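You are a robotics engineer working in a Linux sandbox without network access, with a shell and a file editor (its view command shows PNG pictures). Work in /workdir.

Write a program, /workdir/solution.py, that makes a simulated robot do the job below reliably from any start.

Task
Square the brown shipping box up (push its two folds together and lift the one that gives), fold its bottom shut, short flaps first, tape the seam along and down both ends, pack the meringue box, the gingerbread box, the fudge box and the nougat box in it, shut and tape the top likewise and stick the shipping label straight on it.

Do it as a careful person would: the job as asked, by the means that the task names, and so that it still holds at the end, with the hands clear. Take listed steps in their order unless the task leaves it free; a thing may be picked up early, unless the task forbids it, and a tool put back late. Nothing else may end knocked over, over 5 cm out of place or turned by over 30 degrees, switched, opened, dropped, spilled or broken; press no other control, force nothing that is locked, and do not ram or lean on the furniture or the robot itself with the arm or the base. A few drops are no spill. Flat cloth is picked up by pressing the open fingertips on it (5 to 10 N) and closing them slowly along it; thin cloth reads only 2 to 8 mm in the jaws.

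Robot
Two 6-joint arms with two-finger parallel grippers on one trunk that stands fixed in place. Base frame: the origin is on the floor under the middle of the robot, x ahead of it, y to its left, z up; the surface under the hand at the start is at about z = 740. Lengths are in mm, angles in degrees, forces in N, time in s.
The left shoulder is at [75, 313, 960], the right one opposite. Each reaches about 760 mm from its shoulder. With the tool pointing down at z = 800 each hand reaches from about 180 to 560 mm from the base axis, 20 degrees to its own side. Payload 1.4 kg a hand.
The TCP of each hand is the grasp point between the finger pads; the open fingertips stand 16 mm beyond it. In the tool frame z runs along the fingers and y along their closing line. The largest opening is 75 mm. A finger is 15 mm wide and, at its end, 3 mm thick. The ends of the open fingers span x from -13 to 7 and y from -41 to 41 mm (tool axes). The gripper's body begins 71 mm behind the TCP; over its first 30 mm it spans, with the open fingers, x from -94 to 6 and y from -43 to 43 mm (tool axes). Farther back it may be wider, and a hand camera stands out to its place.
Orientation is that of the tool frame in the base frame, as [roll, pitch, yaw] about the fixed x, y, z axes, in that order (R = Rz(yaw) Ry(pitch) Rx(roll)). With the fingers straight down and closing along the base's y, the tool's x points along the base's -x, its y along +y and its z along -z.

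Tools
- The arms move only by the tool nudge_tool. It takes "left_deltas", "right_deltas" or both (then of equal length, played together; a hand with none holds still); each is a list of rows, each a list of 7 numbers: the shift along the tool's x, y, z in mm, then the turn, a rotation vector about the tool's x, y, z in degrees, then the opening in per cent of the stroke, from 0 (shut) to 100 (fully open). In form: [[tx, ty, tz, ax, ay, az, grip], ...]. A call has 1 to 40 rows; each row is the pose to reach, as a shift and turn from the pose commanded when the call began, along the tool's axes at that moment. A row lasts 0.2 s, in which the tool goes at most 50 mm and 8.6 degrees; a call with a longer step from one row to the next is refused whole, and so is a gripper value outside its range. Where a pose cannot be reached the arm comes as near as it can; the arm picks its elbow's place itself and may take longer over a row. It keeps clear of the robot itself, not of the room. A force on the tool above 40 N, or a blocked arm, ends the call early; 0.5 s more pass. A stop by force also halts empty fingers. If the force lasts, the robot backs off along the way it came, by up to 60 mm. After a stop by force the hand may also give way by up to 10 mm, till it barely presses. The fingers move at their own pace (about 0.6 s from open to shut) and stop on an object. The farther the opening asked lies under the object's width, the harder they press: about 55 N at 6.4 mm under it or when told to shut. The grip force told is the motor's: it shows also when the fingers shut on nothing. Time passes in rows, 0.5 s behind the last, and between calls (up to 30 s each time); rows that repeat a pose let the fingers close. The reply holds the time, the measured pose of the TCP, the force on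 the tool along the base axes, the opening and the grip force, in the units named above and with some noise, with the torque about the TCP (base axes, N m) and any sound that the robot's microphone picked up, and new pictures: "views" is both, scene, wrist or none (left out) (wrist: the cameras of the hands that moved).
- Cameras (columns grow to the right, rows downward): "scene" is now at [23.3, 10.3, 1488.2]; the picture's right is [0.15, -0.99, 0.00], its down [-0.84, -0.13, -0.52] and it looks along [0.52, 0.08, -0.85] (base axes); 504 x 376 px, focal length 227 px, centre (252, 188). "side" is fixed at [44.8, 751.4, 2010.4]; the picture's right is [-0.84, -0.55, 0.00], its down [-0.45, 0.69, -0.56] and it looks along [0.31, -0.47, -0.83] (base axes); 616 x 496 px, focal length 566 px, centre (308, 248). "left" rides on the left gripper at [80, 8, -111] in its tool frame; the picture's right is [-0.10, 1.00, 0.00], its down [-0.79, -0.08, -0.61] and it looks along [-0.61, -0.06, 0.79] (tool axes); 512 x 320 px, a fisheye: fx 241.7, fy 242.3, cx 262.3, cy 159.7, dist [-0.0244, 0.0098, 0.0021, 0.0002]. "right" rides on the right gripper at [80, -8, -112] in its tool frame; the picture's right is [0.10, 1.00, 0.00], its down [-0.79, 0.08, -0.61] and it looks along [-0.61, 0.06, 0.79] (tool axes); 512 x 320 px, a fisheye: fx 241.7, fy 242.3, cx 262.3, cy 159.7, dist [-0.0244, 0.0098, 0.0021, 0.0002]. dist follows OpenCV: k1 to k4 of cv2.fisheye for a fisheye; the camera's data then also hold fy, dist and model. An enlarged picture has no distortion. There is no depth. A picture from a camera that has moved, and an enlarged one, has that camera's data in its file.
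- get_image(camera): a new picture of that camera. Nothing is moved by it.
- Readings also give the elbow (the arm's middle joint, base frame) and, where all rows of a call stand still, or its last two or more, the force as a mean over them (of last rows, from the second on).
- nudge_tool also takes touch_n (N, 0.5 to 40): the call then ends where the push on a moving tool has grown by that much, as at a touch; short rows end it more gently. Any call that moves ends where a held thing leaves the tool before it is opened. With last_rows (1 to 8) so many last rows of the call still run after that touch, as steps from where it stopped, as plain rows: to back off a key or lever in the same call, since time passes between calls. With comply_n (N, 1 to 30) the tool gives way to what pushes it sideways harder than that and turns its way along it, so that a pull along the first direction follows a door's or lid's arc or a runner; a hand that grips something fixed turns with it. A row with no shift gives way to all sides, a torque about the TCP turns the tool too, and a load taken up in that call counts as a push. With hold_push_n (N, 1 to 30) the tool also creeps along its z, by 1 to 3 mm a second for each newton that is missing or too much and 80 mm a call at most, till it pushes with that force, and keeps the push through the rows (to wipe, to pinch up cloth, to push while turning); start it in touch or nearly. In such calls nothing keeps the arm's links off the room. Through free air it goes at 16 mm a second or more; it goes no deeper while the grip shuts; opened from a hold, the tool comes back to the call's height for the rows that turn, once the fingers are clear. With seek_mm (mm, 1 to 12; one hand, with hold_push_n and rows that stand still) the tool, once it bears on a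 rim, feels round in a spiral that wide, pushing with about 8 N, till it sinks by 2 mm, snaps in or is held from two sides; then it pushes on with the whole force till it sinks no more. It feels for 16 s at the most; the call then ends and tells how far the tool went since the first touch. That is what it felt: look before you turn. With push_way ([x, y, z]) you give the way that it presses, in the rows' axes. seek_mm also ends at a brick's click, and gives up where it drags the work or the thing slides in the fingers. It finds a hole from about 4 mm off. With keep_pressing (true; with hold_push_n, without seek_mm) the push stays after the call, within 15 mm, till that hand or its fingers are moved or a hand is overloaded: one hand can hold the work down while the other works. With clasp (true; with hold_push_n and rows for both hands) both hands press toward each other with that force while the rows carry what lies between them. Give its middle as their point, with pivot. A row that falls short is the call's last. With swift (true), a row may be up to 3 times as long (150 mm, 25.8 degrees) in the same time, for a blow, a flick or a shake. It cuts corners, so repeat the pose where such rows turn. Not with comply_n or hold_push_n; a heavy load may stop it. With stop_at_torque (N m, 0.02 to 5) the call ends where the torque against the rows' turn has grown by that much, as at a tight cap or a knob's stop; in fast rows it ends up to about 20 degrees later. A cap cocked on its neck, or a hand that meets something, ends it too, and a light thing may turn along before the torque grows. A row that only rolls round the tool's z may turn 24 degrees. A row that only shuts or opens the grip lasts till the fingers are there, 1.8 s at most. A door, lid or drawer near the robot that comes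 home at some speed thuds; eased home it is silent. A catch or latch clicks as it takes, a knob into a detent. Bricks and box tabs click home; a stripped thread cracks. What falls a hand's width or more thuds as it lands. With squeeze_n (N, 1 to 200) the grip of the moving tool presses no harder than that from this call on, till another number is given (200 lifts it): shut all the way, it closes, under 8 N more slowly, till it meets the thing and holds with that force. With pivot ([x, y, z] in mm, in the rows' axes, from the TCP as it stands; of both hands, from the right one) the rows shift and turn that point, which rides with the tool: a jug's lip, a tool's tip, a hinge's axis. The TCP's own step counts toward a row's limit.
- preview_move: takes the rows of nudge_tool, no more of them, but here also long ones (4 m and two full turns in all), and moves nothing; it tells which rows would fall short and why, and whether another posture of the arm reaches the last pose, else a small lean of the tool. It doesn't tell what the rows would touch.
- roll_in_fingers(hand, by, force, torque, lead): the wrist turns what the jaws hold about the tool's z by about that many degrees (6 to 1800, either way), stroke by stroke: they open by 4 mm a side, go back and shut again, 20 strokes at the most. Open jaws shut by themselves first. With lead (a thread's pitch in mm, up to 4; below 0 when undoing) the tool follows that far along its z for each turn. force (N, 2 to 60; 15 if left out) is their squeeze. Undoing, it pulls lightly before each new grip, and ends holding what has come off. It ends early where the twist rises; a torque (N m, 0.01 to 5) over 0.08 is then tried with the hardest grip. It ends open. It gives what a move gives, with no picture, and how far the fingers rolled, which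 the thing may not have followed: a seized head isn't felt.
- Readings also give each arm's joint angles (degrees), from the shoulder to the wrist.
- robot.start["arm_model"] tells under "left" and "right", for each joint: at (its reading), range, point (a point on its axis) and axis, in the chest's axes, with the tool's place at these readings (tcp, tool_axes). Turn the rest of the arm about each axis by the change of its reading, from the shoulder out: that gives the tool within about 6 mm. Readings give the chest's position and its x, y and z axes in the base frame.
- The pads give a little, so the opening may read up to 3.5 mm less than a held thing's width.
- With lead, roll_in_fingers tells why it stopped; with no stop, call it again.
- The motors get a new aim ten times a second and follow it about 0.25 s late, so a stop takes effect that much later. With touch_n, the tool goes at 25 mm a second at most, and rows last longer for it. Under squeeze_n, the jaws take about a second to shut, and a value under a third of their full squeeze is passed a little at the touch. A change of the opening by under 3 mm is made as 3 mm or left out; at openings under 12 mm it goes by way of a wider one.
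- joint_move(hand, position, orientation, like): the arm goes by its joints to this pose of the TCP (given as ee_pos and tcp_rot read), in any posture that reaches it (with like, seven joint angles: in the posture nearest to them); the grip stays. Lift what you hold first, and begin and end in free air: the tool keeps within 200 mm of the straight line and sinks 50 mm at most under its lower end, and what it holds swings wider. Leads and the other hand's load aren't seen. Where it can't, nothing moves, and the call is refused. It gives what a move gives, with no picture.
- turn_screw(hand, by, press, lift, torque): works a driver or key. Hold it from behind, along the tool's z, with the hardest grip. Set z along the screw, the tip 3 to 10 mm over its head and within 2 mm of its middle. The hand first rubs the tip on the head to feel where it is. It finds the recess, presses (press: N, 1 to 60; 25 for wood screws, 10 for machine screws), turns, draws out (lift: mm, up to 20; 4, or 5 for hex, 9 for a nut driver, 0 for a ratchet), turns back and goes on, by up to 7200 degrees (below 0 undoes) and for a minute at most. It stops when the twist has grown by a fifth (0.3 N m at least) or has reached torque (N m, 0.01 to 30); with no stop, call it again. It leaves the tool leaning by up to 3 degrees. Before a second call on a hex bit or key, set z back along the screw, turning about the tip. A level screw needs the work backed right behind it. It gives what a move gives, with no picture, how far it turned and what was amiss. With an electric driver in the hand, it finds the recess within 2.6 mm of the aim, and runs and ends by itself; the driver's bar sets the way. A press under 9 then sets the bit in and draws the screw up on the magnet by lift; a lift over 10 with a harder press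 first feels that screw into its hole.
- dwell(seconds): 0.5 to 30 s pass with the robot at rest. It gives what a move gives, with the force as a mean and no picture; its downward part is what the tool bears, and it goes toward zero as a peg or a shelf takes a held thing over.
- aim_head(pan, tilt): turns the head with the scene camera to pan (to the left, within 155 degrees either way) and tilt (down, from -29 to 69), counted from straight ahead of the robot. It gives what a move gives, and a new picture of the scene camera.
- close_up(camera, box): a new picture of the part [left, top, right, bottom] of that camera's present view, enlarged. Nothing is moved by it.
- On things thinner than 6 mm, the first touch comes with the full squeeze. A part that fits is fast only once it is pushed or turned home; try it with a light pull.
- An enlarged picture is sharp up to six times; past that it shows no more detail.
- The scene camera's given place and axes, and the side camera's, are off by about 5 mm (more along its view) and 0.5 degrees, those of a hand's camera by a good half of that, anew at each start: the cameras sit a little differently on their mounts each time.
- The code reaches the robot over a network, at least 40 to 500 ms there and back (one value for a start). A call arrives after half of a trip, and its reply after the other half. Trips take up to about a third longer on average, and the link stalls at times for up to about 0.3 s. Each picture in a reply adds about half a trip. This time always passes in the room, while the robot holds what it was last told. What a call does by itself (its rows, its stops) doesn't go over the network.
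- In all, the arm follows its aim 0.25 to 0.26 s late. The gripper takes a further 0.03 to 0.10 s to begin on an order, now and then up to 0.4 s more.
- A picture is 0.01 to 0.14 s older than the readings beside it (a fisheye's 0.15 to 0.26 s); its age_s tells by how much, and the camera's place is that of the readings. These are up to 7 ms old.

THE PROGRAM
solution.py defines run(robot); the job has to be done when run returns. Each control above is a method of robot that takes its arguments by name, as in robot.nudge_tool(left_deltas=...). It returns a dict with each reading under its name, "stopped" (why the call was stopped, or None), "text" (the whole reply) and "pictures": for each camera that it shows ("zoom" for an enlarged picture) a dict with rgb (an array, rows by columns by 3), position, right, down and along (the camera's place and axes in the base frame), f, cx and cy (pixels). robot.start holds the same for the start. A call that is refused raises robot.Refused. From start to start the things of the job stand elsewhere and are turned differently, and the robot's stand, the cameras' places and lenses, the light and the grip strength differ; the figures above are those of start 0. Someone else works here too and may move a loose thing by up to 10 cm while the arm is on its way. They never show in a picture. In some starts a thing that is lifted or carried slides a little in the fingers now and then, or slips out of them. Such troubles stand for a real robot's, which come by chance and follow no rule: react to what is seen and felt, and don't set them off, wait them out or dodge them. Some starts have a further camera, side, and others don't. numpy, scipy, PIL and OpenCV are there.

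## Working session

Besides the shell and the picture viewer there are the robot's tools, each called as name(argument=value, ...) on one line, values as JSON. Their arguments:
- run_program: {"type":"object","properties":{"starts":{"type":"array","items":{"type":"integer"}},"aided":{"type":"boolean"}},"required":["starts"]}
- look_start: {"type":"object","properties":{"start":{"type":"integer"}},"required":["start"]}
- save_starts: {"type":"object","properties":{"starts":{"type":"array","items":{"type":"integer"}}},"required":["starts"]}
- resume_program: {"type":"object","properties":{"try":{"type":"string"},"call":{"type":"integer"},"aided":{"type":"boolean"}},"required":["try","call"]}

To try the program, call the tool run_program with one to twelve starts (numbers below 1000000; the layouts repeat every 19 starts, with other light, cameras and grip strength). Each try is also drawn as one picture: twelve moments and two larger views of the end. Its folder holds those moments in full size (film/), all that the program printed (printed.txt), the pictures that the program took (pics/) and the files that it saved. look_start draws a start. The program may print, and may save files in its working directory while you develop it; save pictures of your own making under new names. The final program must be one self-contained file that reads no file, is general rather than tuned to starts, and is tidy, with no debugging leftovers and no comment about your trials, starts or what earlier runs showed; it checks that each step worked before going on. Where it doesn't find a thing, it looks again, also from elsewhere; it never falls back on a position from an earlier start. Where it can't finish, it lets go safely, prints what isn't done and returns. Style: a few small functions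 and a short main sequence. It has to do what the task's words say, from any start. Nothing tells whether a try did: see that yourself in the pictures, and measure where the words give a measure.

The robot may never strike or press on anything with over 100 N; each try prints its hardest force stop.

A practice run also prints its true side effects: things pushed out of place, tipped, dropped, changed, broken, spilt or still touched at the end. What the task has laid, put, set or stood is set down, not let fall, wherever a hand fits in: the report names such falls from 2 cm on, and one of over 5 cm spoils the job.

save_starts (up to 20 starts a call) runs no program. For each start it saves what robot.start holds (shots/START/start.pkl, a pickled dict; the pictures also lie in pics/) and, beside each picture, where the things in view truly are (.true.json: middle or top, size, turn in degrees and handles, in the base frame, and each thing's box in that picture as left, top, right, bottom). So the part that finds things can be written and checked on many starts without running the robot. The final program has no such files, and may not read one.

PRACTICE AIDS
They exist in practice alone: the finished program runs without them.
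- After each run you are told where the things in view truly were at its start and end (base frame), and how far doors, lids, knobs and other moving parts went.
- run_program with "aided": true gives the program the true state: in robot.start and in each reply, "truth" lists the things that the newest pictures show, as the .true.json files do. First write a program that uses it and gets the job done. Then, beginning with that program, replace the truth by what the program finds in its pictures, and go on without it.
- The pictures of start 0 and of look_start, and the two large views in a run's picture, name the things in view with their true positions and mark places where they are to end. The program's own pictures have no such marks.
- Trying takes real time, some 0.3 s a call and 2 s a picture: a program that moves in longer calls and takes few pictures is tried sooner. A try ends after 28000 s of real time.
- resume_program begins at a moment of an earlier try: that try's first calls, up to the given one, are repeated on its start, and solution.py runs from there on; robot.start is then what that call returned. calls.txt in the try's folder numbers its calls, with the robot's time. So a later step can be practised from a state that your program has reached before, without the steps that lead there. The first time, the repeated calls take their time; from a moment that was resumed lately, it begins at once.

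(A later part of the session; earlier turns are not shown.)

```bash
cd /workdir && cat src/a_geom.py src/b_vision.py
```

```text
"""Square up, tape, pack, close and label a shipping box with two soft arms."""
import cv2
import numpy as np
from scipy.optimize import least_squares
from scipy.spatial.transform import Rotation

TABLE = 740.0
HANDS = ("left", "right")
X, Y, Z = np.eye(3)


# ---------------------------------------------------------------- geometry

def unit(v):
    return np.asarray(v, float) / np.linalg.norm(v, axis=-1, keepdims=True)


def frame(origin=(0, 0, 0), axes=np.eye(3)):
    T = np.eye(4)
    T[:3, :3], T[:3, 3] = axes, origin
    return T


def shift(x=0.0, y=0.0, z=0.0):
    return frame((x, y, z))


def turn(axis, degrees, about=(0, 0, 0)):
    R = cv2.Rodrigues(np.radians(np.asarray(axis, float) * degrees))[0]
    return frame(about - R @ about, R)


def aim(origin, z, x):
    """The frame with this z axis and its x axis as near to x as can be."""
    z = unit(z)
    x = unit(x - z * (z @ x))
    return frame(origin, np.c_[x, np.cross(z, x), z])


def at(T, points):
    return np.asarray(points, float) @ T[:3, :3].T + T[:3, 3]


def inv(T):
    return np.linalg.inv(T)


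def rotvec(R):
    return Rotation.from_matrix(R[:3, :3]).as_rotvec(degrees=True)


def apart(A, B):
    """Distance and angle between two frames."""
    return np.linalg.norm(A[:3, 3] - B[:3, 3]), np.linalg.norm(rotvec(inv(A) @ B))


def between(A, B, t):
    T = A @ turn(rotvec(inv(A) @ B), t)
    T[:3, 3] = A[:3, 3] + (B[:3, 3] - A[:3, 3]) * t
    return T


def heading(v):
    return np.degrees(np.arctan2(v[1], v[0]))


def level(degrees):
    return turn(Z, degrees)[:3, 0]


def wrap(degrees, period=360):
    return (degrees + period / 2) % period - period / 2


def sin(degrees):
    return np.sin(np.radians(degrees))


def cos(degrees):
    return np.cos(np.radians(degrees))


def block(T, low, high):
    """A cuboid as (frame at its middle, half sizes), from its corners in the frame T."""
    low, high = np.array(low, float), np.array(high, float)
    return T @ frame((low + high) / 2), np.abs(high - low) / 2


# ---------------------------------------------------------------- pictures

def project(picture, points):
    d = (points - picture["position"]) @ np.array([picture[k] for k in ("right", "down", "along")]).T
    return picture["f"] * d[..., :2] / d[..., 2:] + (picture["cx"], picture["cy"])


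def unproject(picture, pixels, height):
    """The points at this height that lie behind these pixels."""
    d = (np.asarray(pixels, float) - (picture["cx"], picture["cy"])) / picture["f"]
    ray = d @ np.array([picture["right"], picture["down"]]) + picture["along"]
    return picture["position"] + ray * (height - picture["position"][2]) / ray[..., 2:]


def scale(picture, point):
    """Pixels to the millimetre at a point."""
    return picture["f"] / ((point - picture["position"]) @ picture["along"])


def hidden(picture, points, blocks):
    """Which points lie behind one of the blocks."""
    covered = np.zeros(len(points), bool)
    for T, half in blocks:
        start = at(inv(T), points)
        way = unit(at(inv(T), picture["position"]) - start) + 1e-9
        ends = np.array([(-half - start) / way, (half - start) / way])
        covered |= ends.max(0).min(1) > np.maximum(ends.min(0).max(1), 0) + 0.3
    return covered


def block_edges(blocks, shortest=10):
    lines = []
    for T, half in blocks:
        for i in np.flatnonzero(2 * half > shortest):
            for signs in ((1, 1), (1, -1), (-1, 1), (-1, -1)):
                lines.append(at(T, [np.insert(signs, i, end) * half for end in (-1, 1)]))
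    return lines


def dotted(lines, spacing=9):
    """Points along lines, and the lines' directions there."""
    points, ways = [], []
    for a, b in lines:
        n = max(1, int(np.linalg.norm(b - a) / spacing))
        points += [a + (b - a) * (i + 0.5) / n for i in range(n)]
        ways += [unit(b - a)] * n
    return np.array(points), np.array(ways)


class Edges:
    """How strongly a picture shows an edge, for each pixel and each of 12 directions."""

    def __init__(self, picture):
        self.picture, self.widened = picture, {}
        light = np.log(cv2.GaussianBlur(picture["rgb"].astype(np.float32), (0, 0), 0.8) + 12)
        warmth = 2.5 * cv2.GaussianBlur(light[..., 0] - light[..., 2], (0, 0), 0.8)
        down, right = np.gradient(np.dstack([light.mean(2), warmth]), axis=(0, 1))
        self.maps = []
        for angle in np.arange(12) * 15:
            across, along = down * cos(angle) - right * sin(angle), down * sin(angle) + right * cos(angle)
            step = np.maximum(np.abs(across) - np.abs(along), 0).max(2) ** 2
            self.maps.append((step / (step + 0.04 ** 2)).astype(np.float32))

    def read(self, points, ways, slack):
        """Edge strength at points with these directions, if each may be off by slack pixels."""
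        if slack not in self.widened:
            square = np.ones((2 * slack + 1,) * 2)
            self.widened[slack] = np.pad([cv2.GaussianBlur(cv2.dilate(m, square), (0, 0), 0.5 + slack / 2)
                                          for m in self.maps], ((0, 0), (1, 1), (1, 1)))
        maps, pixels = self.widened[slack], project(self.picture, points)
        d = project(self.picture, points + ways) - pixels
        direction = np.rint(np.arctan2(d[..., 1], d[..., 0]) * 12 / np.pi).astype(int) % 12
        u, v = (np.clip(pixels[..., i] + 1.5, 0, maps.shape[2 - i] - 1).astype(int) for i in (0, 1))
        return maps[direction, v, u]


def locate(edges, lines, guess, spread, blocks=(), others=()):
    """The pose near guess at which a model's lines lie best on a picture's edges, and how well (0 to 1).

    spread bounds the shifts along and turns about the model's axes; blocks are the model's own solids
    and others those of the room that may hide it.
    """
    points, ways = dotted(lines)
    seen = ~hidden(edges.picture, at(guess, points), [(guess @ T, half) for T, half in blocks] + list(others))
    if seen.sum() < 10:
        return guess, 0.0
    points, ways = points[seen], ways[seen]
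    lever = np.r_[1, 1, 1, np.full(3, np.radians(np.linalg.norm(points, axis=1).mean()))]
    random, best, reach = np.random.default_rng(0), np.zeros((1, 6)), np.array(spread, float)
    for step, count in ((5, 16000), (3, 3000), (1.5, 1500), (0.7, 800), (0.3, 600)):
        tries = best[random.integers(len(best), size=count)] + random.uniform(-1, 1, (count, 6)) * reach
        R = guess[:3, :3] @ Rotation.from_rotvec(tries[:, 3:], degrees=True).as_matrix()
        some = slice(None, None, 1 + len(points) * count // 2000000)
        fit = edges.read(points[some] @ R.transpose(0, 2, 1) + at(guess, tries[:, None, :3]),
                         ways[some] @ R.transpose(0, 2, 1), int(step * scale(edges.picture, guess[:3, 3]))).mean(1)
        best, reach = tries[np.argsort(-fit)[:count // 100]], np.minimum(reach, 1.5 * step / lever)
    found = best.mean(0)
    return guess @ frame(found[:3]) @ turn(found[3:], 1), fit.max()
```

```bash
cd /workdir && cat src/c_robot.py
```

```text
# ---------------------------------------------------------------- the arms

JOINTS = [0, 1, 3, 4, 5, 6]                           # the readings that belong to real joints
STIFFNESS = np.radians([80, 80, 80, 12, 12, 12]) * 1000  # N mm per degree
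FRICTION = np.array([0.3, 0.9, 0.9, 0.9, 0.9, 0.7])   # degrees by which a joint trails its command
HOME = np.array([0.0, 0, 90, 0, 90, 0])               # upper arm upright, hand straight ahead
PARKED = np.array([-42.0, 0, 95, 75, 90, 0])
SHOWN = np.array([[26, 54, 48, 79, 90, 35], [-17, 40, 66, 75, 38, -102], [-27, 36, 70, 67, 42, 16],
                  [-39, 6, 125, 54, 45, 1], [1, 1, 103, 76, 90, 44], [8, -23, 131, 43, 36, -66],
                  [6, -43, 159, 13, 36, -87], [44, -10, 153, -38, 56, -68], [24, 21, 115, -27, 39, -56],
                  [20, 30, 90, 35, 50, -30]], float)   # postures in which the head sees both fingertips
TIP = 16.0                                            # a hand's frame lies this far beyond the TCP
FREE = np.zeros(3)
OTHER = {"left": "right", "right": "left"}
ROOM = [block(np.eye(4), (100, -900, 0), (1000, 900, TABLE + 75)),   # what lies on the table, and the easel behind
        block(shift(630, 0, TABLE) @ turn(Y, 30), (0, -450, 0), (300, 450, 300))]
TRUNK = [block(np.eye(4), (-100, -420, 0), (115, 420, 830)), block(np.eye(4), (-40, -35, 0), (30, 35, 1600))]


class GiveUp(Exception):
    """A step can't be done."""


def hand(tip, toward=0, pitch=90, roll=0, lean=0):
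    """A hand frame whose fingers point along this heading and so far down, leaning to the right.

    Unrolled, the camera is below the hand; a roll of 90 takes it to the left.
    """
    return frame(tip) @ turn(Z, toward) @ turn(X, lean) @ turn(Y, 90 + pitch) @ turn(Z, roll)


def hand_blocks(T, opening=75):
    """The room that a hand takes up."""
    side = opening / 2
    return [block(T, low, high) for low, high in (
        ((-30, -side - 8, -35), (6, side + 8, 0)), ((-65, -side - 18, -60), (6, side + 18, -35)),
        ((-100, -side - 42, -125), (8, side + 42, -60)), ((-80, -36, -250), (0, 36, -125)),
        ((0, -25, -160), (112, 25, -105)))]


def hand_balls(opening):
    """Balls (x, y, z, radius) that cover a hand."""
    finger = np.array([(0, 1, -4, 5), (-6, 3, -20, 9), (0, 5, -38, 7), (-31, 5, -39, 8), (-45, 8, -55, 10),
                       (-4, 12, -72, 11), (-85, 10, -82, 14)]) + (0, opening / 2, 0, 0)
    side = np.vstack([finger, (-80, 30, -105, 18), (-45, 30, -105, 18), (-10, 30, -105, 18)])
    return np.vstack([side, side * (1, -1, 1, 1), (-45, 0, -140, 40), (25, 0, -150, 10), (50, 0, -145, 10),
                      (88, 0, -130, 26)])


def carried(T, balls):
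    return np.c_[at(T, balls[:, :3]), balls[:, 3]]


def clearance(balls, blocks):
    """The least gap between balls and blocks; below 0 where they overlap."""
    gaps = [np.inf]
    for T, half in blocks:
        d = np.abs((balls[:, :3] - T[:3, 3]) @ T[:3, :3]) - half
        gaps.append((np.linalg.norm(np.maximum(d, 0), axis=1) + np.minimum(d.max(1), 0) - balls[:, 3]).min())
    return min(gaps)


class Arm:
    """One arm: its geometry, how far it truly is from its readings, and what it was last told."""

    def __init__(self, start, side):
        model, chest = start["arm_model"][side], np.array(start["chest position"])
        self.zero, self.limits = np.array(model["at"])[JOINTS], (np.array(model["range"])[JOINTS] + (1, -1)).T
        self.pivots, self.axes = np.array(model["point"])[JOINTS] + chest, unit(np.array(model["axis"])[JOINTS])
        self.tool = aim(model["tcp"] + chest, *np.array(model["tool_axes"])[[2, 0]])
        self.home = self.chain(HOME)
        self.error = np.zeros(9)                      # joint offsets and a shift of the shoulder
        self.read = self.goal = self.told = np.array(start[side + "_joint angles"])[JOINTS]
        self.lead, self.bias = np.zeros(6), np.zeros(6)
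        self.push, self.trim, self.grip = np.zeros(3), np.zeros(3), 100.0
        self.point = np.zeros(3)                      # where in the hand's frame the push is exerted
        self.load = (np.zeros(3), 0.0)                # the middle and the weight of what it holds
        self.held = np.zeros((0, 4))                  # balls that cover what it holds

    def chain(self, q):
        """The TCP's frame, the joints' places and their axes, as the robot reckons them."""
        T, pivots, axes = np.eye(4), [], []
        for pivot, axis, angle in zip(self.pivots, self.axes, q - self.zero):
            pivots.append(at(T, pivot))
            axes.append(T[:3, :3] @ axis)
            T = T @ turn(axis, angle, pivot)
        return T @ self.tool, np.array(pivots), np.array(axes)

    def pose(self, q):
        """Where the hand truly is at these readings."""
        return frame(self.error[6:]) @ self.chain(q + self.error[:6])[0] @ shift(z=TIP)

    def jacobian(self, q, point):
        """How far a point of the hand moves for a degree of each joint."""
        T, pivots, axes = self.chain(q + self.error[:6])
        return np.radians(np.cross(axes, at(T, TIP * Z + point) - pivots)).T

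    def solve(self, T):
        """The readings that put the hand at T, and by how much T lies beyond the arm's length."""
        home, (base, shoulder, elbow, pitch, yaw, roll), axes = self.home
        motion, hand_way = frame(-self.error[6:]) @ T @ inv(home @ shift(z=TIP)), axes[0, 2]
        wrist = at(motion, (yaw[0], roll[1], roll[2])) - base
        down, left, spin = Rotation.from_matrix((turn(Z, -heading(wrist)) @ motion)[:3, :3]).as_euler("YZX", True)
        upper, fore, span = (complex(v[0], v[2]) for v in (
            elbow - shoulder, pitch - elbow, (np.hypot(*wrist[:2]), 0, wrist[2]) + base - shoulder
            - (yaw - pitch)[0] * np.array([cos(down), 0, -sin(down)])))
        bend = np.arccos(np.clip((abs(span) ** 2 - abs(upper) ** 2 - abs(fore) ** 2) / abs(2 * upper * fore), -1, 1))
        first = np.angle((abs(upper) + abs(fore) * np.exp(-1j * bend)) * upper / span, True)
        second = np.degrees(bend) + np.angle(fore / upper, True)
        q = HOME + (hand_way * heading(wrist), first, second, down - first - second, -hand_way * left, hand_way * spin)
        return q - self.error[:6], max(abs(span) - abs(upper) - abs(fore) + 4, 0)

    def strain(self, path):
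        """How ill a list of poses suits the arm: 0 if all are easy, over 14 if one can't be reached."""
        worst = 0
        for T in np.reshape(path, (-1, 4, 4)):
            q, beyond = self.solve(T)
            room = np.minimum(q - self.limits[0], self.limits[1] - q).min()
            gap = clearance(carried(T, np.array([(0, 0, -186, 85), (85, 0, -130, 40)])), TRUNK)
            worst = max(worst, beyond + max(13 - room, 0) + max(-gap, 0))
        return worst

    def give(self, q):
        """How far the soft joints must be told beyond q to bear the load and push as wanted."""
        middle, weight = self.load
        return np.degrees(self.push @ self.jacobian(q, self.point) + weight * self.jacobian(q, middle)[2]) / STIFFNESS

    def firmer(self, most):
        """The push, up to most, that takes up the better part of what the tip lags behind its goal."""
        J = self.jacobian(self.goal, self.point)
        softness = J * np.degrees(1 / STIFFNESS) @ J.T + np.eye(3)
        push = self.push + 0.8 * np.linalg.solve(softness, at(self.pose(self.goal) - self.pose(self.read), self.point))
        return push * min(1, most / np.linalg.norm(push))

    def catch_up(self, force, most):
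        """Trim the push, up to most, by what the tip lags behind its goal across the force; returns that lag."""
        J = self.jacobian(self.goal, self.point)
        across = np.eye(3) - np.outer(force, force) / (force @ force + 1e-9)
        lag = across @ at(self.pose(self.goal) - self.pose(self.read), self.point)
        self.trim = across @ (self.trim + 0.7 * np.linalg.solve(J * np.degrees(1 / STIFFNESS) @ J.T + np.eye(3), lag))
        self.trim *= min(1, most / (np.linalg.norm(self.trim) + 1e-9))
        return np.linalg.norm(lag)

    def command(self, q):
        """The command that brings the arm to q, ahead of it by the joints' friction."""
        self.lead, self.goal = np.clip(self.lead + 6 * (q - self.goal), -FRICTION, FRICTION), q
        return np.clip(q + self.lead + self.bias + self.give(q), *self.limits)

    def balls(self, q):
        T, pivots, _ = self.chain(q + self.error[:6])
        links = np.vstack([np.linspace(pivots[1:3], pivots[2:4], 7).reshape(-1, 3), pivots[4:]])
        own = carried(T @ shift(z=TIP), np.vstack([hand_balls(0.75 * self.grip), self.held]))
        return carried(frame(self.error[6:]), np.vstack([np.c_[links, np.full(len(links), 44)], own]))

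    def blocks(self):
        pivots = self.chain(self.read + self.error[:6])[1] + self.error[6:]
        links = [block(aim(a, b - a, X + Y), (-42, -42, -35), (42, 42, np.linalg.norm(b - a) + 35))
                 for a, b in zip(pivots[1:5], pivots[2:])]
        return links + hand_blocks(self.pose(self.read), 0.75 * self.grip)


class Rig:
    """The robot, moved by true poses of its fingertips."""

    def __init__(self, robot):
        self.robot, self.last = robot, robot.start
        self.arms = {side: Arm(robot.start, side) for side in HANDS}
        self.camera, self.camera_error = robot.start["pictures"]["scene"], np.eye(4)
        self.things = {}                              # blocks round what stands on the table, by name

    def note(self, reply):
        self.last = reply
        for side, arm in self.arms.items():
            arm.read = np.array(reply[side + "_joint angles"])[JOINTS]
        return reply

    def pose(self, side):
        return self.arms[side].pose(self.arms[side].read)

    def goal(self, side):
        return self.arms[side].pose(self.arms[side].goal)

    def opening(self, side):
        return self.last[side + "_opening"]

    def anchor(self, side):
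        """Tell the arm to stay where it is, so that its command is known."""
        arm = self.arms[side]
        q = arm.read
        T = arm.chain(q)[0]
        angles = Rotation.from_matrix(T[:3, :3]).as_euler("xyz", degrees=True)
        self.note(self.robot.joint_move(hand=side, position=T[:3, 3].tolist(), orientation=angles.tolist()))
        arm.told = arm.goal = q
        arm.lead, arm.bias, arm.push = np.zeros(6), np.zeros(6), np.zeros(3)

    def play(self, commands, **options):
        """Send equally long lists of joint commands as rows, split where a step is too long."""
        rows = {side: [] for side in commands}
        for step in zip(*commands.values()):
            ends = {side: ((rows[side] or [self.arms[side].told])[-1], q) for side, q in zip(commands, step)}
            size = max(np.max(np.array(apart(*map(self.arms[side].pose, pair))) / (46, 7.8))
                       for side, pair in ends.items())
            for side, (a, b) in ends.items():
                rows[side] += list(np.linspace(a, b, int(size) + 2)[1:])
        for first in range(0, len(rows[side]), 40):
            deltas = {}
            for side in rows:
                arm, part = self.arms[side], rows[side][first:first + 40]
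                base = inv(arm.chain(arm.told)[0])
                deltas[side + "_deltas"] = [[*D[:3, 3].tolist(), *rotvec(D).tolist(), arm.grip]
                                            for D in (base @ arm.chain(q)[0] for q in part)]
                arm.told = part[-1]
            reply = self.note(self.robot.nudge_tool(**deltas, **options))
            if reply["stopped"] or "short" in reply["text"]:
                log("STOP", reply["stopped"], [line for line in reply["text"].splitlines() if "short" in line])
                for side in rows:
                    self.anchor(side)
                return False
        return True

    def move(self, paths, speed=150, push=None):
        """Take the hands through their lists of poses, straight from one to the next, at speed mm/s.

        push gives for a hand the force that its tip is to exert by the end of the first leg.
        """
        paths = {side: [self.goal(side), *np.reshape(path, (-1, 4, 4))] for side, path in paths.items()}
        commands = {side: [] for side in paths}
        for leg in zip(*(zip(path, path[1:]) for path in paths.values())):
            size = max(max(far, 5 * angle) for far, angle in (apart(*ends) for ends in leg))
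            count = max(int(size / (0.2 * speed)) + 1, 4 if push else 1)
            for side, ends in zip(paths, leg):
                arm = self.arms[side]
                pushes = np.linspace(arm.push, (push or {}).get(side, arm.push), count + 1)
                for i in range(1, count + 1):
                    q, miss = arm.solve(between(*ends, i / count))
                    if miss > 2 or (q < arm.limits[0]).any() or (q > arm.limits[1]).any():
                        unreach(side, round(miss), q)
                    q = np.clip(q, *arm.limits)
                    arm.push = pushes[i]
                    commands[side].append(arm.command(q))
            push = None
        return self.play(commands)

    def reach(self, poses, forces=None, most=6, within=3, speed=40):
        """Move to poses, pushing up to most newtons harder till the tips are within so many mm of them.

        forces gives for a hand the force with which it bears on the work: that way the work stops it.
        """
        forces = {side: np.array((forces or {}).get(side, FREE), float) for side in poses}
        for _ in range(4):
            self.move(poses, speed, {side: forces[side] + self.arms[side].trim for side in poses})
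            if max([self.arms[side].catch_up(forces[side], most) for side in poses]) < within:
                return True
        return False

    def ease(self, paths, speed=60):
        """Move, and stop pushing."""
        for side in paths:
            self.arms[side].trim = FREE
        self.move(paths, speed, dict.fromkeys(paths, FREE))

    def easiest(self, side, options, plan, blocks=()):
        """Of the options, the earliest whose planned poses suit the arm and clear the blocks about as well as any."""
        arm, best = self.arms[side], (np.inf, None)
        for i, option in enumerate(options):
            if best[0] > i / 2:
                gap = min(clearance(arm.balls(arm.solve(T)[0]), blocks) for T in plan(option))
                best = min(best, (arm.strain(plan(option)) + 2 * max(12 - gap, 0) + i / 2, i))
        log("easiest", side, options[best[1]], round(best[0], 1))
        return options[best[1]]

    def swing(self, postures):
        """Take the arms to these joint angles, each joint at an even pace."""
        count = int(max(np.abs(q - self.arms[side].goal).max() for side, q in postures.items()) / 6) + 1
        return self.play({side: [self.arms[side].command(step)
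                                 for step in np.linspace(self.arms[side].goal, q, count + 1)[1:]]
                          for side, q in postures.items()})

    def route(self, side, end):
        """Joint angles on the way to end that keep clear of the things, the other arm and the trunk."""
        arm, other = self.arms[side], self.arms[OTHER[side]]
        blocks, others = ROOM + list(self.things.values()), other.balls(other.goal)

        def gap(q):
            balls = arm.balls(q)
            to_other = np.linalg.norm(balls[:, None, :3] - others[:, :3], axis=2) - balls[:, 3:] - others[:, 3]
            return min(clearance(balls, blocks), to_other.min() - 10, clearance(balls[13:], TRUNK) - 5)

        def steps(vias):
            stops = [arm.goal, *vias, end]
            return np.vstack([np.linspace(a, b, int(np.abs(b - a).max() / 5) + 2)[1:] for a, b in zip(stops, stops[1:])])

        def cost(vias):
            path = steps(vias)
            gone = np.cumsum(np.abs(np.diff(path, axis=0, prepend=[arm.goal]))[:, :4].max(1))
            wanted = np.minimum(30, np.minimum(first + gone, last + gone[-1] - gone)) - 3
            return sum(max(want - gap(q), 0) for want, q in zip(wanted, path)), len(path)

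        first, last, random = gap(arm.goal), gap(end), np.random.default_rng(0)
        line, best = np.linspace(arm.goal, end, 6)[[1, 4]], ((np.inf, 0), None)
        for i in range(150):
            vias = line - 9 * i * np.array([0, 1, 0, -0.5, 0, 0]) if i < 5 else best[1] + random.normal(0, 7, (2, 6))
            vias = np.clip(vias, *arm.limits)
            best = min(best, (cost(vias), vias), key=lambda b: b[0][0] + b[0][1] / 4)
            if best[0][0] < 4:
                break
        if i > 5: log("route", side, i, best[0], first, last)
        return steps(best[1])

    def travel(self, targets):
        """Take each hand in turn through free air to a pose, or to joint angles."""
        for side, target in targets.items():
            arm = self.arms[side]
            if np.ndim(target) == 2 and arm.strain(target) > 13: unreach(side, "travel", *arm.solve(target))
            end = np.clip(arm.solve(target)[0] if np.ndim(target) == 2 else target, *arm.limits)
            arm.push = arm.trim = FREE
            self.play({side: [arm.command(q) for q in self.route(side, end)]})

    def park(self, *sides):
        self.travel(dict.fromkeys(sides or HANDS, PARKED))

    def settle(self, *sides):
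        """In free air, correct the commands till the hands stand where they should."""
        for _ in range(4):
            commands = {}
            for side in sides:
                arm = self.arms[side]
                miss = arm.goal - arm.read
                if apart(self.pose(side), self.goal(side))[0] > 1.5 or np.abs(miss).max() > 0.7:
                    off = np.abs(miss) > 0.15
                    lead = np.where(off, FRICTION * np.sign(miss), arm.lead)
                    q = arm.told + off * (miss + 0.8 * (lead - arm.lead) * (lead * arm.lead <= 0))
                    arm.lead, arm.bias = lead, q - arm.goal - lead - arm.give(arm.goal)
                    commands[side] = [np.clip(q, *arm.limits)] * 2
            if not commands:
                return
            self.play(commands)

    def grip(self, openings, squeeze=200):
        """Open or shut the fingers to so many millimetres."""
        for side, opening in openings.items():
            self.arms[side].grip = float(np.clip(opening / 0.75, 0, 100))
        self.play({side: [self.arms[side].told] * 4 for side in openings}, squeeze_n=squeeze)

    def rest(self, seconds=0.6):
        self.note(self.robot.dwell(seconds=seconds))

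    def corrected(self, picture):
        axes = {k: self.camera_error[:3, :3] @ picture[k] for k in ("right", "down", "along")}
        return {**picture, **axes, "position": at(self.camera_error, picture["position"])}

    def look(self, point, radius):
        """A close-up from the head of what lies within radius of a point."""
        view, point = self.corrected(self.camera), np.array(point, float)
        size = np.array(view["rgb"].shape[1::-1])
        half = np.minimum(size / size[1] * radius * scale(view, point), size / 2).astype(int)
        middle = np.clip(project(view, point), half, size - half).astype(int)
        reply = self.robot.close_up(camera="scene", box=np.r_[middle - half, middle + half].tolist())
        return self.corrected(reply["pictures"]["zoom"])

    def blocks(self):
        return [b for arm in self.arms.values() for b in arm.blocks()]


# ---------------------------------------------------------------- calibration

def finger_corners(side, opening):
    """The corners of the last 36 mm of a finger in the hand's frame: four at its tip, then four behind."""
    section = np.array([[5, 0, 0], [-6, 0, 0], [5, 2.5, 0], [-6, 2, 0],
                        [5.5, 0, -36], [-37, 0, -36], [5.5, 9.5, -36], [-37, 9, -36]])
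    return (section + (0, opening / 2, 0)) * (1, side, 1)


def finger_match(picture, corners, reach):
    """How well a dark finger with these corners fits, for every shift of up to reach pixels."""
    pixels = project(picture, corners)
    low = np.floor(pixels.min(0)).astype(int) - 8
    size = np.ceil(pixels.max(0)).astype(int) + 8 - low
    shape, root = np.zeros(size[::-1] * 3, np.uint8), np.ones(size[::-1], np.uint8)
    cv2.fillConvexPoly(shape, cv2.convexHull((((pixels - low) * 3 + 1) * 16).astype(np.int32)), 255, shift=4)
    cv2.fillConvexPoly(root, cv2.convexHull((pixels[4:] - low).astype(np.int32)), 0)
    shape = cv2.GaussianBlur(cv2.resize(shape, tuple(size), interpolation=cv2.INTER_AREA) / 255, (0, 0), 1)
    weight = np.clip(cv2.distanceTransform(root, cv2.DIST_L2, 3) / 8 - 0.5, 0, 1)
    outline = (-np.dstack(np.gradient(shape)) * weight[..., None]).astype(np.float32)
    slope = np.dstack(np.gradient(cv2.GaussianBlur(np.log(picture["rgb"].max(2) + np.float32(10)), (0, 0), 0.8)))
    slope /= np.linalg.norm(slope, axis=2, keepdims=True) + 0.1
    window = cv2.warpAffine(slope, np.c_[np.eye(2), reach - low], tuple(size + 2 * reach))
    return cv2.matchTemplate(window, outline, cv2.TM_CCORR) / np.linalg.norm(outline, axis=2).sum()


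def find_fingertips(picture, T, opening, reach, slack):
    """The pixels of both fingertips, sought within reach mm of the pose T; None if they don't show."""
    reach, slack = (int(mm * scale(picture, T[:3, 3])) for mm in (reach, slack))
    fingers = [at(T, finger_corners(side, opening)) for side in (-1, 1)]
    fits = [finger_match(picture, corners, reach + slack) for corners in fingers]
    both = sum(cv2.dilate(fit, np.ones((2 * slack + 1,) * 2)) for fit in fits)[slack:-slack, slack:-slack]
    u, v = cv2.minMaxLoc(cv2.GaussianBlur(both, (0, 0), 2))[3]
    peaks = [cv2.minMaxLoc(fit[v:v + 2 * slack + 1, u:u + 2 * slack + 1]) for fit in fits]
    if min(peak[1] for peak in peaks) < 0.33:
        return None
    return np.array([project(picture, corners[:4].mean(0)) + peak[3] + (u, v) - reach - slack
                     for corners, peak in zip(fingers, peaks)])


def fit_arm(arm, views):
    """Find an arm's errors from (readings, opening, picture) views of its fingertips; True if they agree."""
    def misses(error):
        arm.error, found = error, []
        for q, opening, picture, pixels in seen:
            tips = at(arm.pose(q), [finger_corners(side, opening)[:4].mean(0) for side in (-1, 1)])
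            miss = (project(picture, tips) - pixels) / scale(picture, tips[0])
            found += [miss.mean(0), (miss[0] - miss[1]) / 0.6]
        return np.concatenate(found + [error / (1, 1.5, 1.5, 4, 3, 3, 20, 10, 8)])

    for reach, slack in ((38, 5), (12, 3), (4, 2)):
        seen = [(q, opening, picture, find_fingertips(picture, arm.pose(q), opening, reach, slack))
                for q, opening, picture in views]
        seen = [view for view in seen if view[3] is not None]
        fit = least_squares(misses, arm.error, loss="soft_l1")
        arm.error = fit.x
    log("cal", len(seen), fit.fun[:-9].std(), fit.x)
    return len(seen) >= 6 and np.median(np.abs(fit.fun)) < 1.5


def show_fingers(rig, side):
    views = []
    for q in SHOWN:
        rig.swing({side: q})
        rig.rest()
        views.append((rig.arms[side].read, rig.opening(side), rig.look(rig.pose(side)[:3, 3], 80)))
    rig.swing({side: PARKED})
    return views
```

```bash
cd /workdir && cat src/d_box.py src/e_square.py src/f_clasp.py src/g_flaps.py
```

```text
# ---------------------------------------------------------------- the box

# The box's frame: x along the seam, y across it, z out of the end that is worked on.
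LONG, SHORT, DEEP, FLAP, CARD = 110.0, 80.0, 50.5, 80.5, 4.0
LID = DEEP + CARD / 2                                 # how far a shut end lies from the middle


def walls(skew=90):
    """The frames of front, right, back and left wall (y inward), with their half widths."""
    lean = SHORT * np.array([cos(skew), sin(skew), 0])
    return [(frame(-lean), LONG), (shift(LONG) @ turn(Z, skew), SHORT),
            (frame(lean) @ turn(Z, 180), LONG), (shift(-LONG) @ turn(Z, 180 + skew), SHORT)]


def flap_frame(wall, fold, end=1, skew=90):
    """The frame at a flap's crease: z toward its free edge, y out of its inner face."""
    W, _ = walls(skew)[wall]
    return W @ turn(Y, 90 - 90 * end) @ shift(0, -CARD / 2, DEEP - CARD * (wall % 2)) @ turn(X, -fold)


def flap_block(wall, fold, end=1, skew=90):
    half = walls()[wall][1] - CARD
    return block(flap_frame(wall, fold, end, skew), (-half, -CARD / 2, 0), (half, CARD / 2, FLAP))


def box_blocks(near=(0,) * 4, far=(0,) * 4, skew=90):
    """The box's panels, with the flaps of its two ends folded by these angles."""
    panels = [block(W, (-half, -CARD, -DEEP + CARD * (i % 2)), (half, 0, DEEP - CARD * (i % 2)))
              for i, (W, half) in enumerate(walls(skew))]
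    return panels + [flap_block(i, folds[i], end, skew) for end, folds in ((1, near), (-1, far)) for i in range(4)]



# ---------------------------------------------------------------- squaring up

# A bench frame lies on the table under the flat box: x away from the robot, y toward the left fold.
FOLD, SLOT, JAW = LONG + SHORT, LONG - SHORT, 37.5


def lying(skew):
    """The frame of the box in a bench frame under the middle of its front wall."""
    return aim((0, -SHORT * cos(skew), CARD + SHORT * sin(skew)), -X, -Y)


def find_flat(rig, bench, radius, spread):
    model = box_blocks(skew=3)
    mount = shift(y=SHORT) @ lying(3)
    T, fit = locate(Edges(rig.look(bench[:3, 3], radius)), block_edges(model), bench @ mount,
                    (spread[0], 0, spread[0], 0, spread[1], 0), model, rig.blocks())
    log("flat", (T @ inv(mount))[:3, 3], fit)
    return T @ inv(mount)


def prise(rig, bench):
    """Spread the fingers in the slot between two flaps and lift, so that the folds leave their dead centre."""
    along = -68 if bench[0, 3] > 385 else 64
    pose = lambda y, z: bench @ hand((along, y, z), pitch=87)
    tip = lambda: at(inv(bench), rig.pose("left")[:3, 3])
    rig.move({"left": [pose(SLOT, 130), pose(SLOT, 30)]})
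    drift = 0
    for y in SLOT + np.array([0, 2, -2, 4, -4, 1, -1, 6, -6]):
        rig.move({"left": pose(y - drift, 22)}, speed=40)
        rig.settle("left")
        rig.move({"left": pose(y - drift, 0)}, speed=30)
        rig.rest()
        log("hop", y, tip())
        if tip()[2] < 7.5:
            break
        drift += 0.7 * (tip()[1] - y)
    else:
        return
    y = tip()[1]
    rig.move({"left": pose(y, 5)})
    rig.grip({"left": 14})
    rig.move({"left": [pose(y, 50), pose(y + 5, 100)]}, speed=50)
    rig.rest(6)
    dev(rig, "lifted")
    rig.grip({"left": 0})
    for z in range(110, 190, 10):
        dev(rig, "z%d %.1f %.1f" % (z, rig.opening("left"), rig.last["left_gripper_force"]))
        if rig.last["left_gripper_force"] > 10:
            break
        rig.move({"left": pose(y + 5, z)}, speed=50)
        rig.rest(3)
    rig.move({"left": pose(y + 60, 170)})


def erect(rig, bench, over=152):
    """Push the folds together, lift the right one and take it past square, since the card springs back."""
    def slide(skew):
        return 2 * SHORT * (1 - cos(min(skew, 85)))

    def stop(skew, pitch):
        tip = (-15, FOLD + 2 - slide(skew), np.interp(skew, (15, 30), (-3, 8)))
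        return bench @ hand(tip, pitch=pitch, lean=-np.interp(skew, (20, 85, 115), (0, 33, 53)))

    def fork(skew, pitch):
        fold = np.array([-15, -SLOT - slide(skew) - 2 * SHORT * cos(skew), 2 * SHORT * sin(skew) + 2 * CARD])
        behind = np.interp(skew, (3, 90, 120, 152), (2, 3, 11, 24))
        return bench @ hand(fold - (0, behind, 15), pitch=pitch, lean=22) @ shift(y=20)

    pitches = (85, 78, 70, 62, 54, 92)
    a = rig.easiest("left", pitches, lambda pitch: [stop(skew, pitch) for skew in (3, 55, 115)])
    b = rig.easiest("right", pitches, lambda pitch: [fork(skew, pitch) for skew in (3, 90, over)])
    left = bench[:3, 1]
    out = {"left": frame(9 * left) @ stop(3, a), "right": frame(-9 * left) @ fork(3, b)}
    rig.grip({"left": 0, "right": 40})
    rig.move({side: [shift(z=140) @ T, shift(z=25) @ T] for side, T in out.items()})
    rig.settle(*HANDS)
    rig.move({side: shift(z=-3) @ T for side, T in out.items()}, speed=40)
    rig.rest()
    dev(rig, "down")
    rig.move({"left": stop(3, a), "right": fork(3, b)}, push={"left": -4 * left - 2 * Z, "right": 4 * left})
    dev(rig, "squeeze")
    for skew, ahead, down in ((12, 4, 0), (25, 4, 0.5), (40, 4, 1), (55, 4, 1.5), (70, 4, 2), (85, 4, 3),
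                              (100, 4, 4), (115, 3, 6)):
        rig.move({"left": stop(skew, a), "right": fork(skew, b)}, speed=60,
                 push={"left": -ahead * left, "right": ahead * left - down * Z})
        dev(rig, "th%d" % skew)
    rig.move({"right": fork(115, b)}, push={"right": left - 7 * Z})
    dev(rig, "top")
    rig.move({"left": [frame(30 * left) @ stop(115, a), frame(110 * left + 130 * Z) @ stop(100, a)]},
             push={"left": np.zeros(3)})
    dev(rig, "leftoff")
    for skew, down in ((125, 5), (140, 3), (over, 2.5)):
        rig.move({"right": fork(skew, b)}, speed=60, push={"right": 0.5 * left - down * Z})
        dev(rig, "th%d" % skew)
    rig.rest(18)
    dev(rig, "held")
    rig.move({"right": [fork(skew, b) for skew in (140, 125, 110)]}, speed=60, push={"right": np.zeros(3)})
    dev(rig, "back")
    rig.move({"right": [fork(95, b), frame(40 * Z - 40 * left) @ fork(90, b)]}, speed=60)
    dev(rig, "free")

# ---------------------------------------------------------------- turning the box

# A seat is a level frame at the box's middle: y along the seam, x away from the robot.
WAYS = {"left": 1, "right": -1}
STANDING = aim((0, 0, 0), Z, -Y)


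def upend(rig, hold, half, landing, sweep, roll):
    """Clasp the box between shut tips off its middle and lift it, so that it swings round under them.

    hold and landing are frames midway between the tips, which are half apart from them along y;
    sweep is how far the box's corners lie from there, and roll how far it rolls on over the edge that lands first.
    """
    def tips(T, tilt, gap=0):
        return {side: T @ shift(y=way * (half + CARD + 2 + gap)) @ turn(Y, tilt) @ hand((0, 0, 0), -45 * way, 0)
                for side, way in WAYS.items()}

    def carry(T, tilt, force, speed, height=None):
        T = T if height is None else shift(z=TABLE + height - T[2, 3]) @ T
        rig.move(tips(T, tilt), speed, {side: -way * force * T[:3, 1] for side, way in WAYS.items()})

    rig.grip(dict.fromkeys(HANDS, 0))
    rig.travel({side: shift(z=70) @ T for side, T in tips(hold, 45, 35).items()})
    rig.move(tips(hold, 45, 20), 100)
    rig.settle(*HANDS)
    carry(hold, 45, 0, 40)
    carry(hold, 45, 7, 40)
    dev(rig, "clasp")
    above = landing @ shift(-roll)
    carry(between(hold, above, 0.3), 45, 7, 40, sweep - 25)
    dev(rig, "lift")
    carry(between(hold, above, 0.6), 45, 7, 25, sweep + 12)
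    dev(rig, "lift2")
    rig.rest(2)
    carry(above, 72, 6, 40, sweep + 12)
    dev(rig, "turned")
    carry(between(above, landing, 0.2), 72, 6, 30, sweep - 3)
    carry(landing, 72, 6, 30, sweep - 3 - roll / 3)
    dev(rig, "lower")
    carry(shift(z=-6) @ landing, 72, 5, 30)
    dev(rig, "down")
    carry(shift(z=-3) @ landing, 72, 0, 60)
    rig.move(tips(landing, 72, 25), 60)
    rig.move({side: shift(z=70) @ T for side, T in tips(landing, 60, 60).items()})
    dev(rig, "free")


def turn_over(rig, seat, spot):
    """Turn the box end over end, from its open flaps onto its taped bottom."""
    across = turn(Z, -90)
    upend(rig, seat @ across @ shift(-25, 0, -37), SHORT, spot @ across @ shift(25, 0, 37), 167, 75)

# ---------------------------------------------------------------- the flaps

OPEN, SHUT = (0,) * 4, (90,) * 4
FAR, NEAR, UPRIGHT = (2, 84, 45), (0, 84, 22), (0, 25, 62)   # pinches: the wall, how far left of its middle, how steep


def find_box(rig, seat, upper, lower, spread=(30, 12)):
    """The seat of the standing box, whose upper and lower flaps are folded by these angles."""
    edges, found = Edges(rig.look(seat[:3, 3] + 25 * Z, 200)), []
    for skew in (90, 86, 94):
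        model = box_blocks(upper, lower, skew)
        T, fit = locate(edges, block_edges(model), seat @ STANDING, (spread[0], spread[0], 0, 0, 0, spread[1]),
                        model, rig.blocks())
        found.append((fit, skew, T @ inv(STANDING)))
        log("box", skew, T[:3, 3], round(heading(T[:3, 1]), 1), round(fit, 2))
    return max(found, key=lambda f: f[0])[2]


def box_room(seat, above=FLAP):
    return block(seat, (-SHORT - CARD, -LONG - CARD, -DEEP - FLAP), (SHORT + CARD, LONG + CARD, DEEP + above))


def fold(rig, seat, grips, angles, hold):
    """Fold two opposite flaps together, so that their pushes cancel, and hold them till the creases set.

    grips gives for each hand its wall, its place on the flap and its attitude.
    """
    def hands(angle, gap=0):
        return {side: frame(at(seat @ STANDING @ flap_frame(wall, angle), (along, -CARD - gap, radius)))
                @ frame(axes=seat[:3, :3]) @ attitude for side, (wall, along, radius, attitude) in grips.items()}

    rig.grip(dict.fromkeys(HANDS, 0))
    rig.travel({side: shift(z=55) @ T for side, T in hands(0, 18).items()})
    rig.move(hands(0, 18), 100)
    rig.settle(*HANDS)
    dev(rig, "by")
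    rig.move(hands(0), speed=40)
    for before, angle in zip(angles, angles[1:]):
        swivel = {side: turn(at(frame(axes=(seat @ STANDING @ flap_frame(wall, 0))[:3, :3]), X), before - angle)
                  for side, (wall, *_) in grips.items()}
        rig.move(hands(angle), speed=40, push={side: at(swivel[side], rig.arms[side].firmer(9)) for side in HANDS})
        if angle in (30, 90, 120): dev(rig, "f%d" % angle)
    rig.rest(hold)
    dev(rig, "held")
    rig.move(hands(angles[-1] - 40), speed=40, push=dict.fromkeys(HANDS, np.zeros(3)))
    rig.move({side: frame(way * 60 * seat[:3, 1] + 130 * Z) @ rig.goal(side) for side, way in WAYS.items()})
    dev(rig, "free")


def fold_short(rig, seat):
    fold(rig, seat, {"left": (3, 0, 58, hand((0, 0, 0), 0, 68, lean=-26)),
                     "right": (1, 0, 58, hand((0, 0, 0), 0, 60, lean=26))}, (0,10,20,30,45,60,75,90,105,120,132,136), 15)


def pinching(seat, pinch, angle=0, out=0, above=0):
    """The left hand on a long flap that is folded by this angle."""
    wall, along, pitch = pinch
    return seat @ STANDING @ flap_frame(wall, angle) @ hand(((wall - 1) * (along + out), 0, 52 + above), 90 * wall, pitch)


def take_flap(rig, seat, pinch):
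    rig.grip({"left": 36})
    rig.travel({"left": pinching(seat, pinch, 0, 15, 55)})
    rig.settle("left")
    rig.move({"left": pinching(seat, pinch)}, speed=50)
    rig.settle("left")
    rig.grip({"left": 0})
    dev(rig, "pinch")


def bend(rig, seat, pinch):
    """Take a long flap and roll it in as far as the arm allows; returns that angle."""
    take_flap(rig, seat, pinch)
    angle = next((a for a in range(78, 54, -4) if rig.arms["left"].strain(pinching(seat, pinch, a)) < 9), 54)
    rig.move({"left": [pinching(seat, pinch, a) for a in np.linspace(0, angle, 6)]}, speed=60, push={"left": -5 * Z})
    dev(rig, "bent")
    return angle


def leave_flap(rig, seat, pinch, angle):
    rig.ease({"left": pinching(seat, pinch, angle)})
    rig.grip({"left": 26})
    off = pinching(seat, pinch, angle, 32, 12) if angle else pinching(seat, pinch, 0, 10, 25)
    rig.move({"left": [off, shift(z=55) @ pinching(seat, pinch, angle / 2, 35, 20)]}, speed=100)
    dev(rig, "out")


def drag(rig, seat, spot, pinch, angle):
    """Drag the box to a spot by its pinched flap, and let go."""
    rig.ease({"left": [shift(z=8) @ pinching(between(seat, spot, t), pinch, angle) for t in np.linspace(0, 1, 5)]}, 50)
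    rig.reach({"left": pinching(spot, pinch, angle)}, most=4)
    dev(rig, "moved")
    leave_flap(rig, spot, pinch, angle)


def fold_long(rig, seat, spot):
    """Crease both long flaps and drag the box to its spot. The short ones would jam them, so they are kept down."""
    def presser(angle, gap=0):
        return seat @ hand(at(STANDING @ flap_frame(2, angle), (-10, -CARD - gap, 63)), 0, 55)

    holder, free = seat @ hand((-22, 0, DEEP - 4), 0, 60), np.zeros(3)
    rig.grip({"right": 75})
    rig.travel({"right": shift(z=25) @ holder @ shift(z=-100)})
    rig.move({"right": shift(z=10) @ holder @ shift(z=-40)})
    rig.settle("right")
    rig.reach({"right": holder})
    dev(rig, "hold")
    angle = bend(rig, seat, FAR)
    rig.ease({"right": [shift(z=45) @ holder @ shift(z=-25), shift(z=20) @ presser(angle)]}, 120)
    rig.settle("right")
    rig.move({"right": presser(angle)}, speed=40)
    rig.move({"right": presser(angle), "left": pinching(seat, FAR, angle)}, push={"right": -7 * Z, "left": free})
    dev(rig, "over")
    leave_flap(rig, seat, FAR, angle)
    rig.move({"right": presser(90)}, speed=40, push={"right": -8 * Z})
    dev(rig, "flat")
    angle = bend(rig, seat, NEAR)
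    rig.move({"right": [presser(70), presser(52, 5), presser(52, 5) @ shift(z=-80)]}, speed=60,
             push={"right": free})
    dev(rig, "rightoff")
    rig.rest(8)
    drag(rig, seat, spot, NEAR, 0.6 * angle)
```

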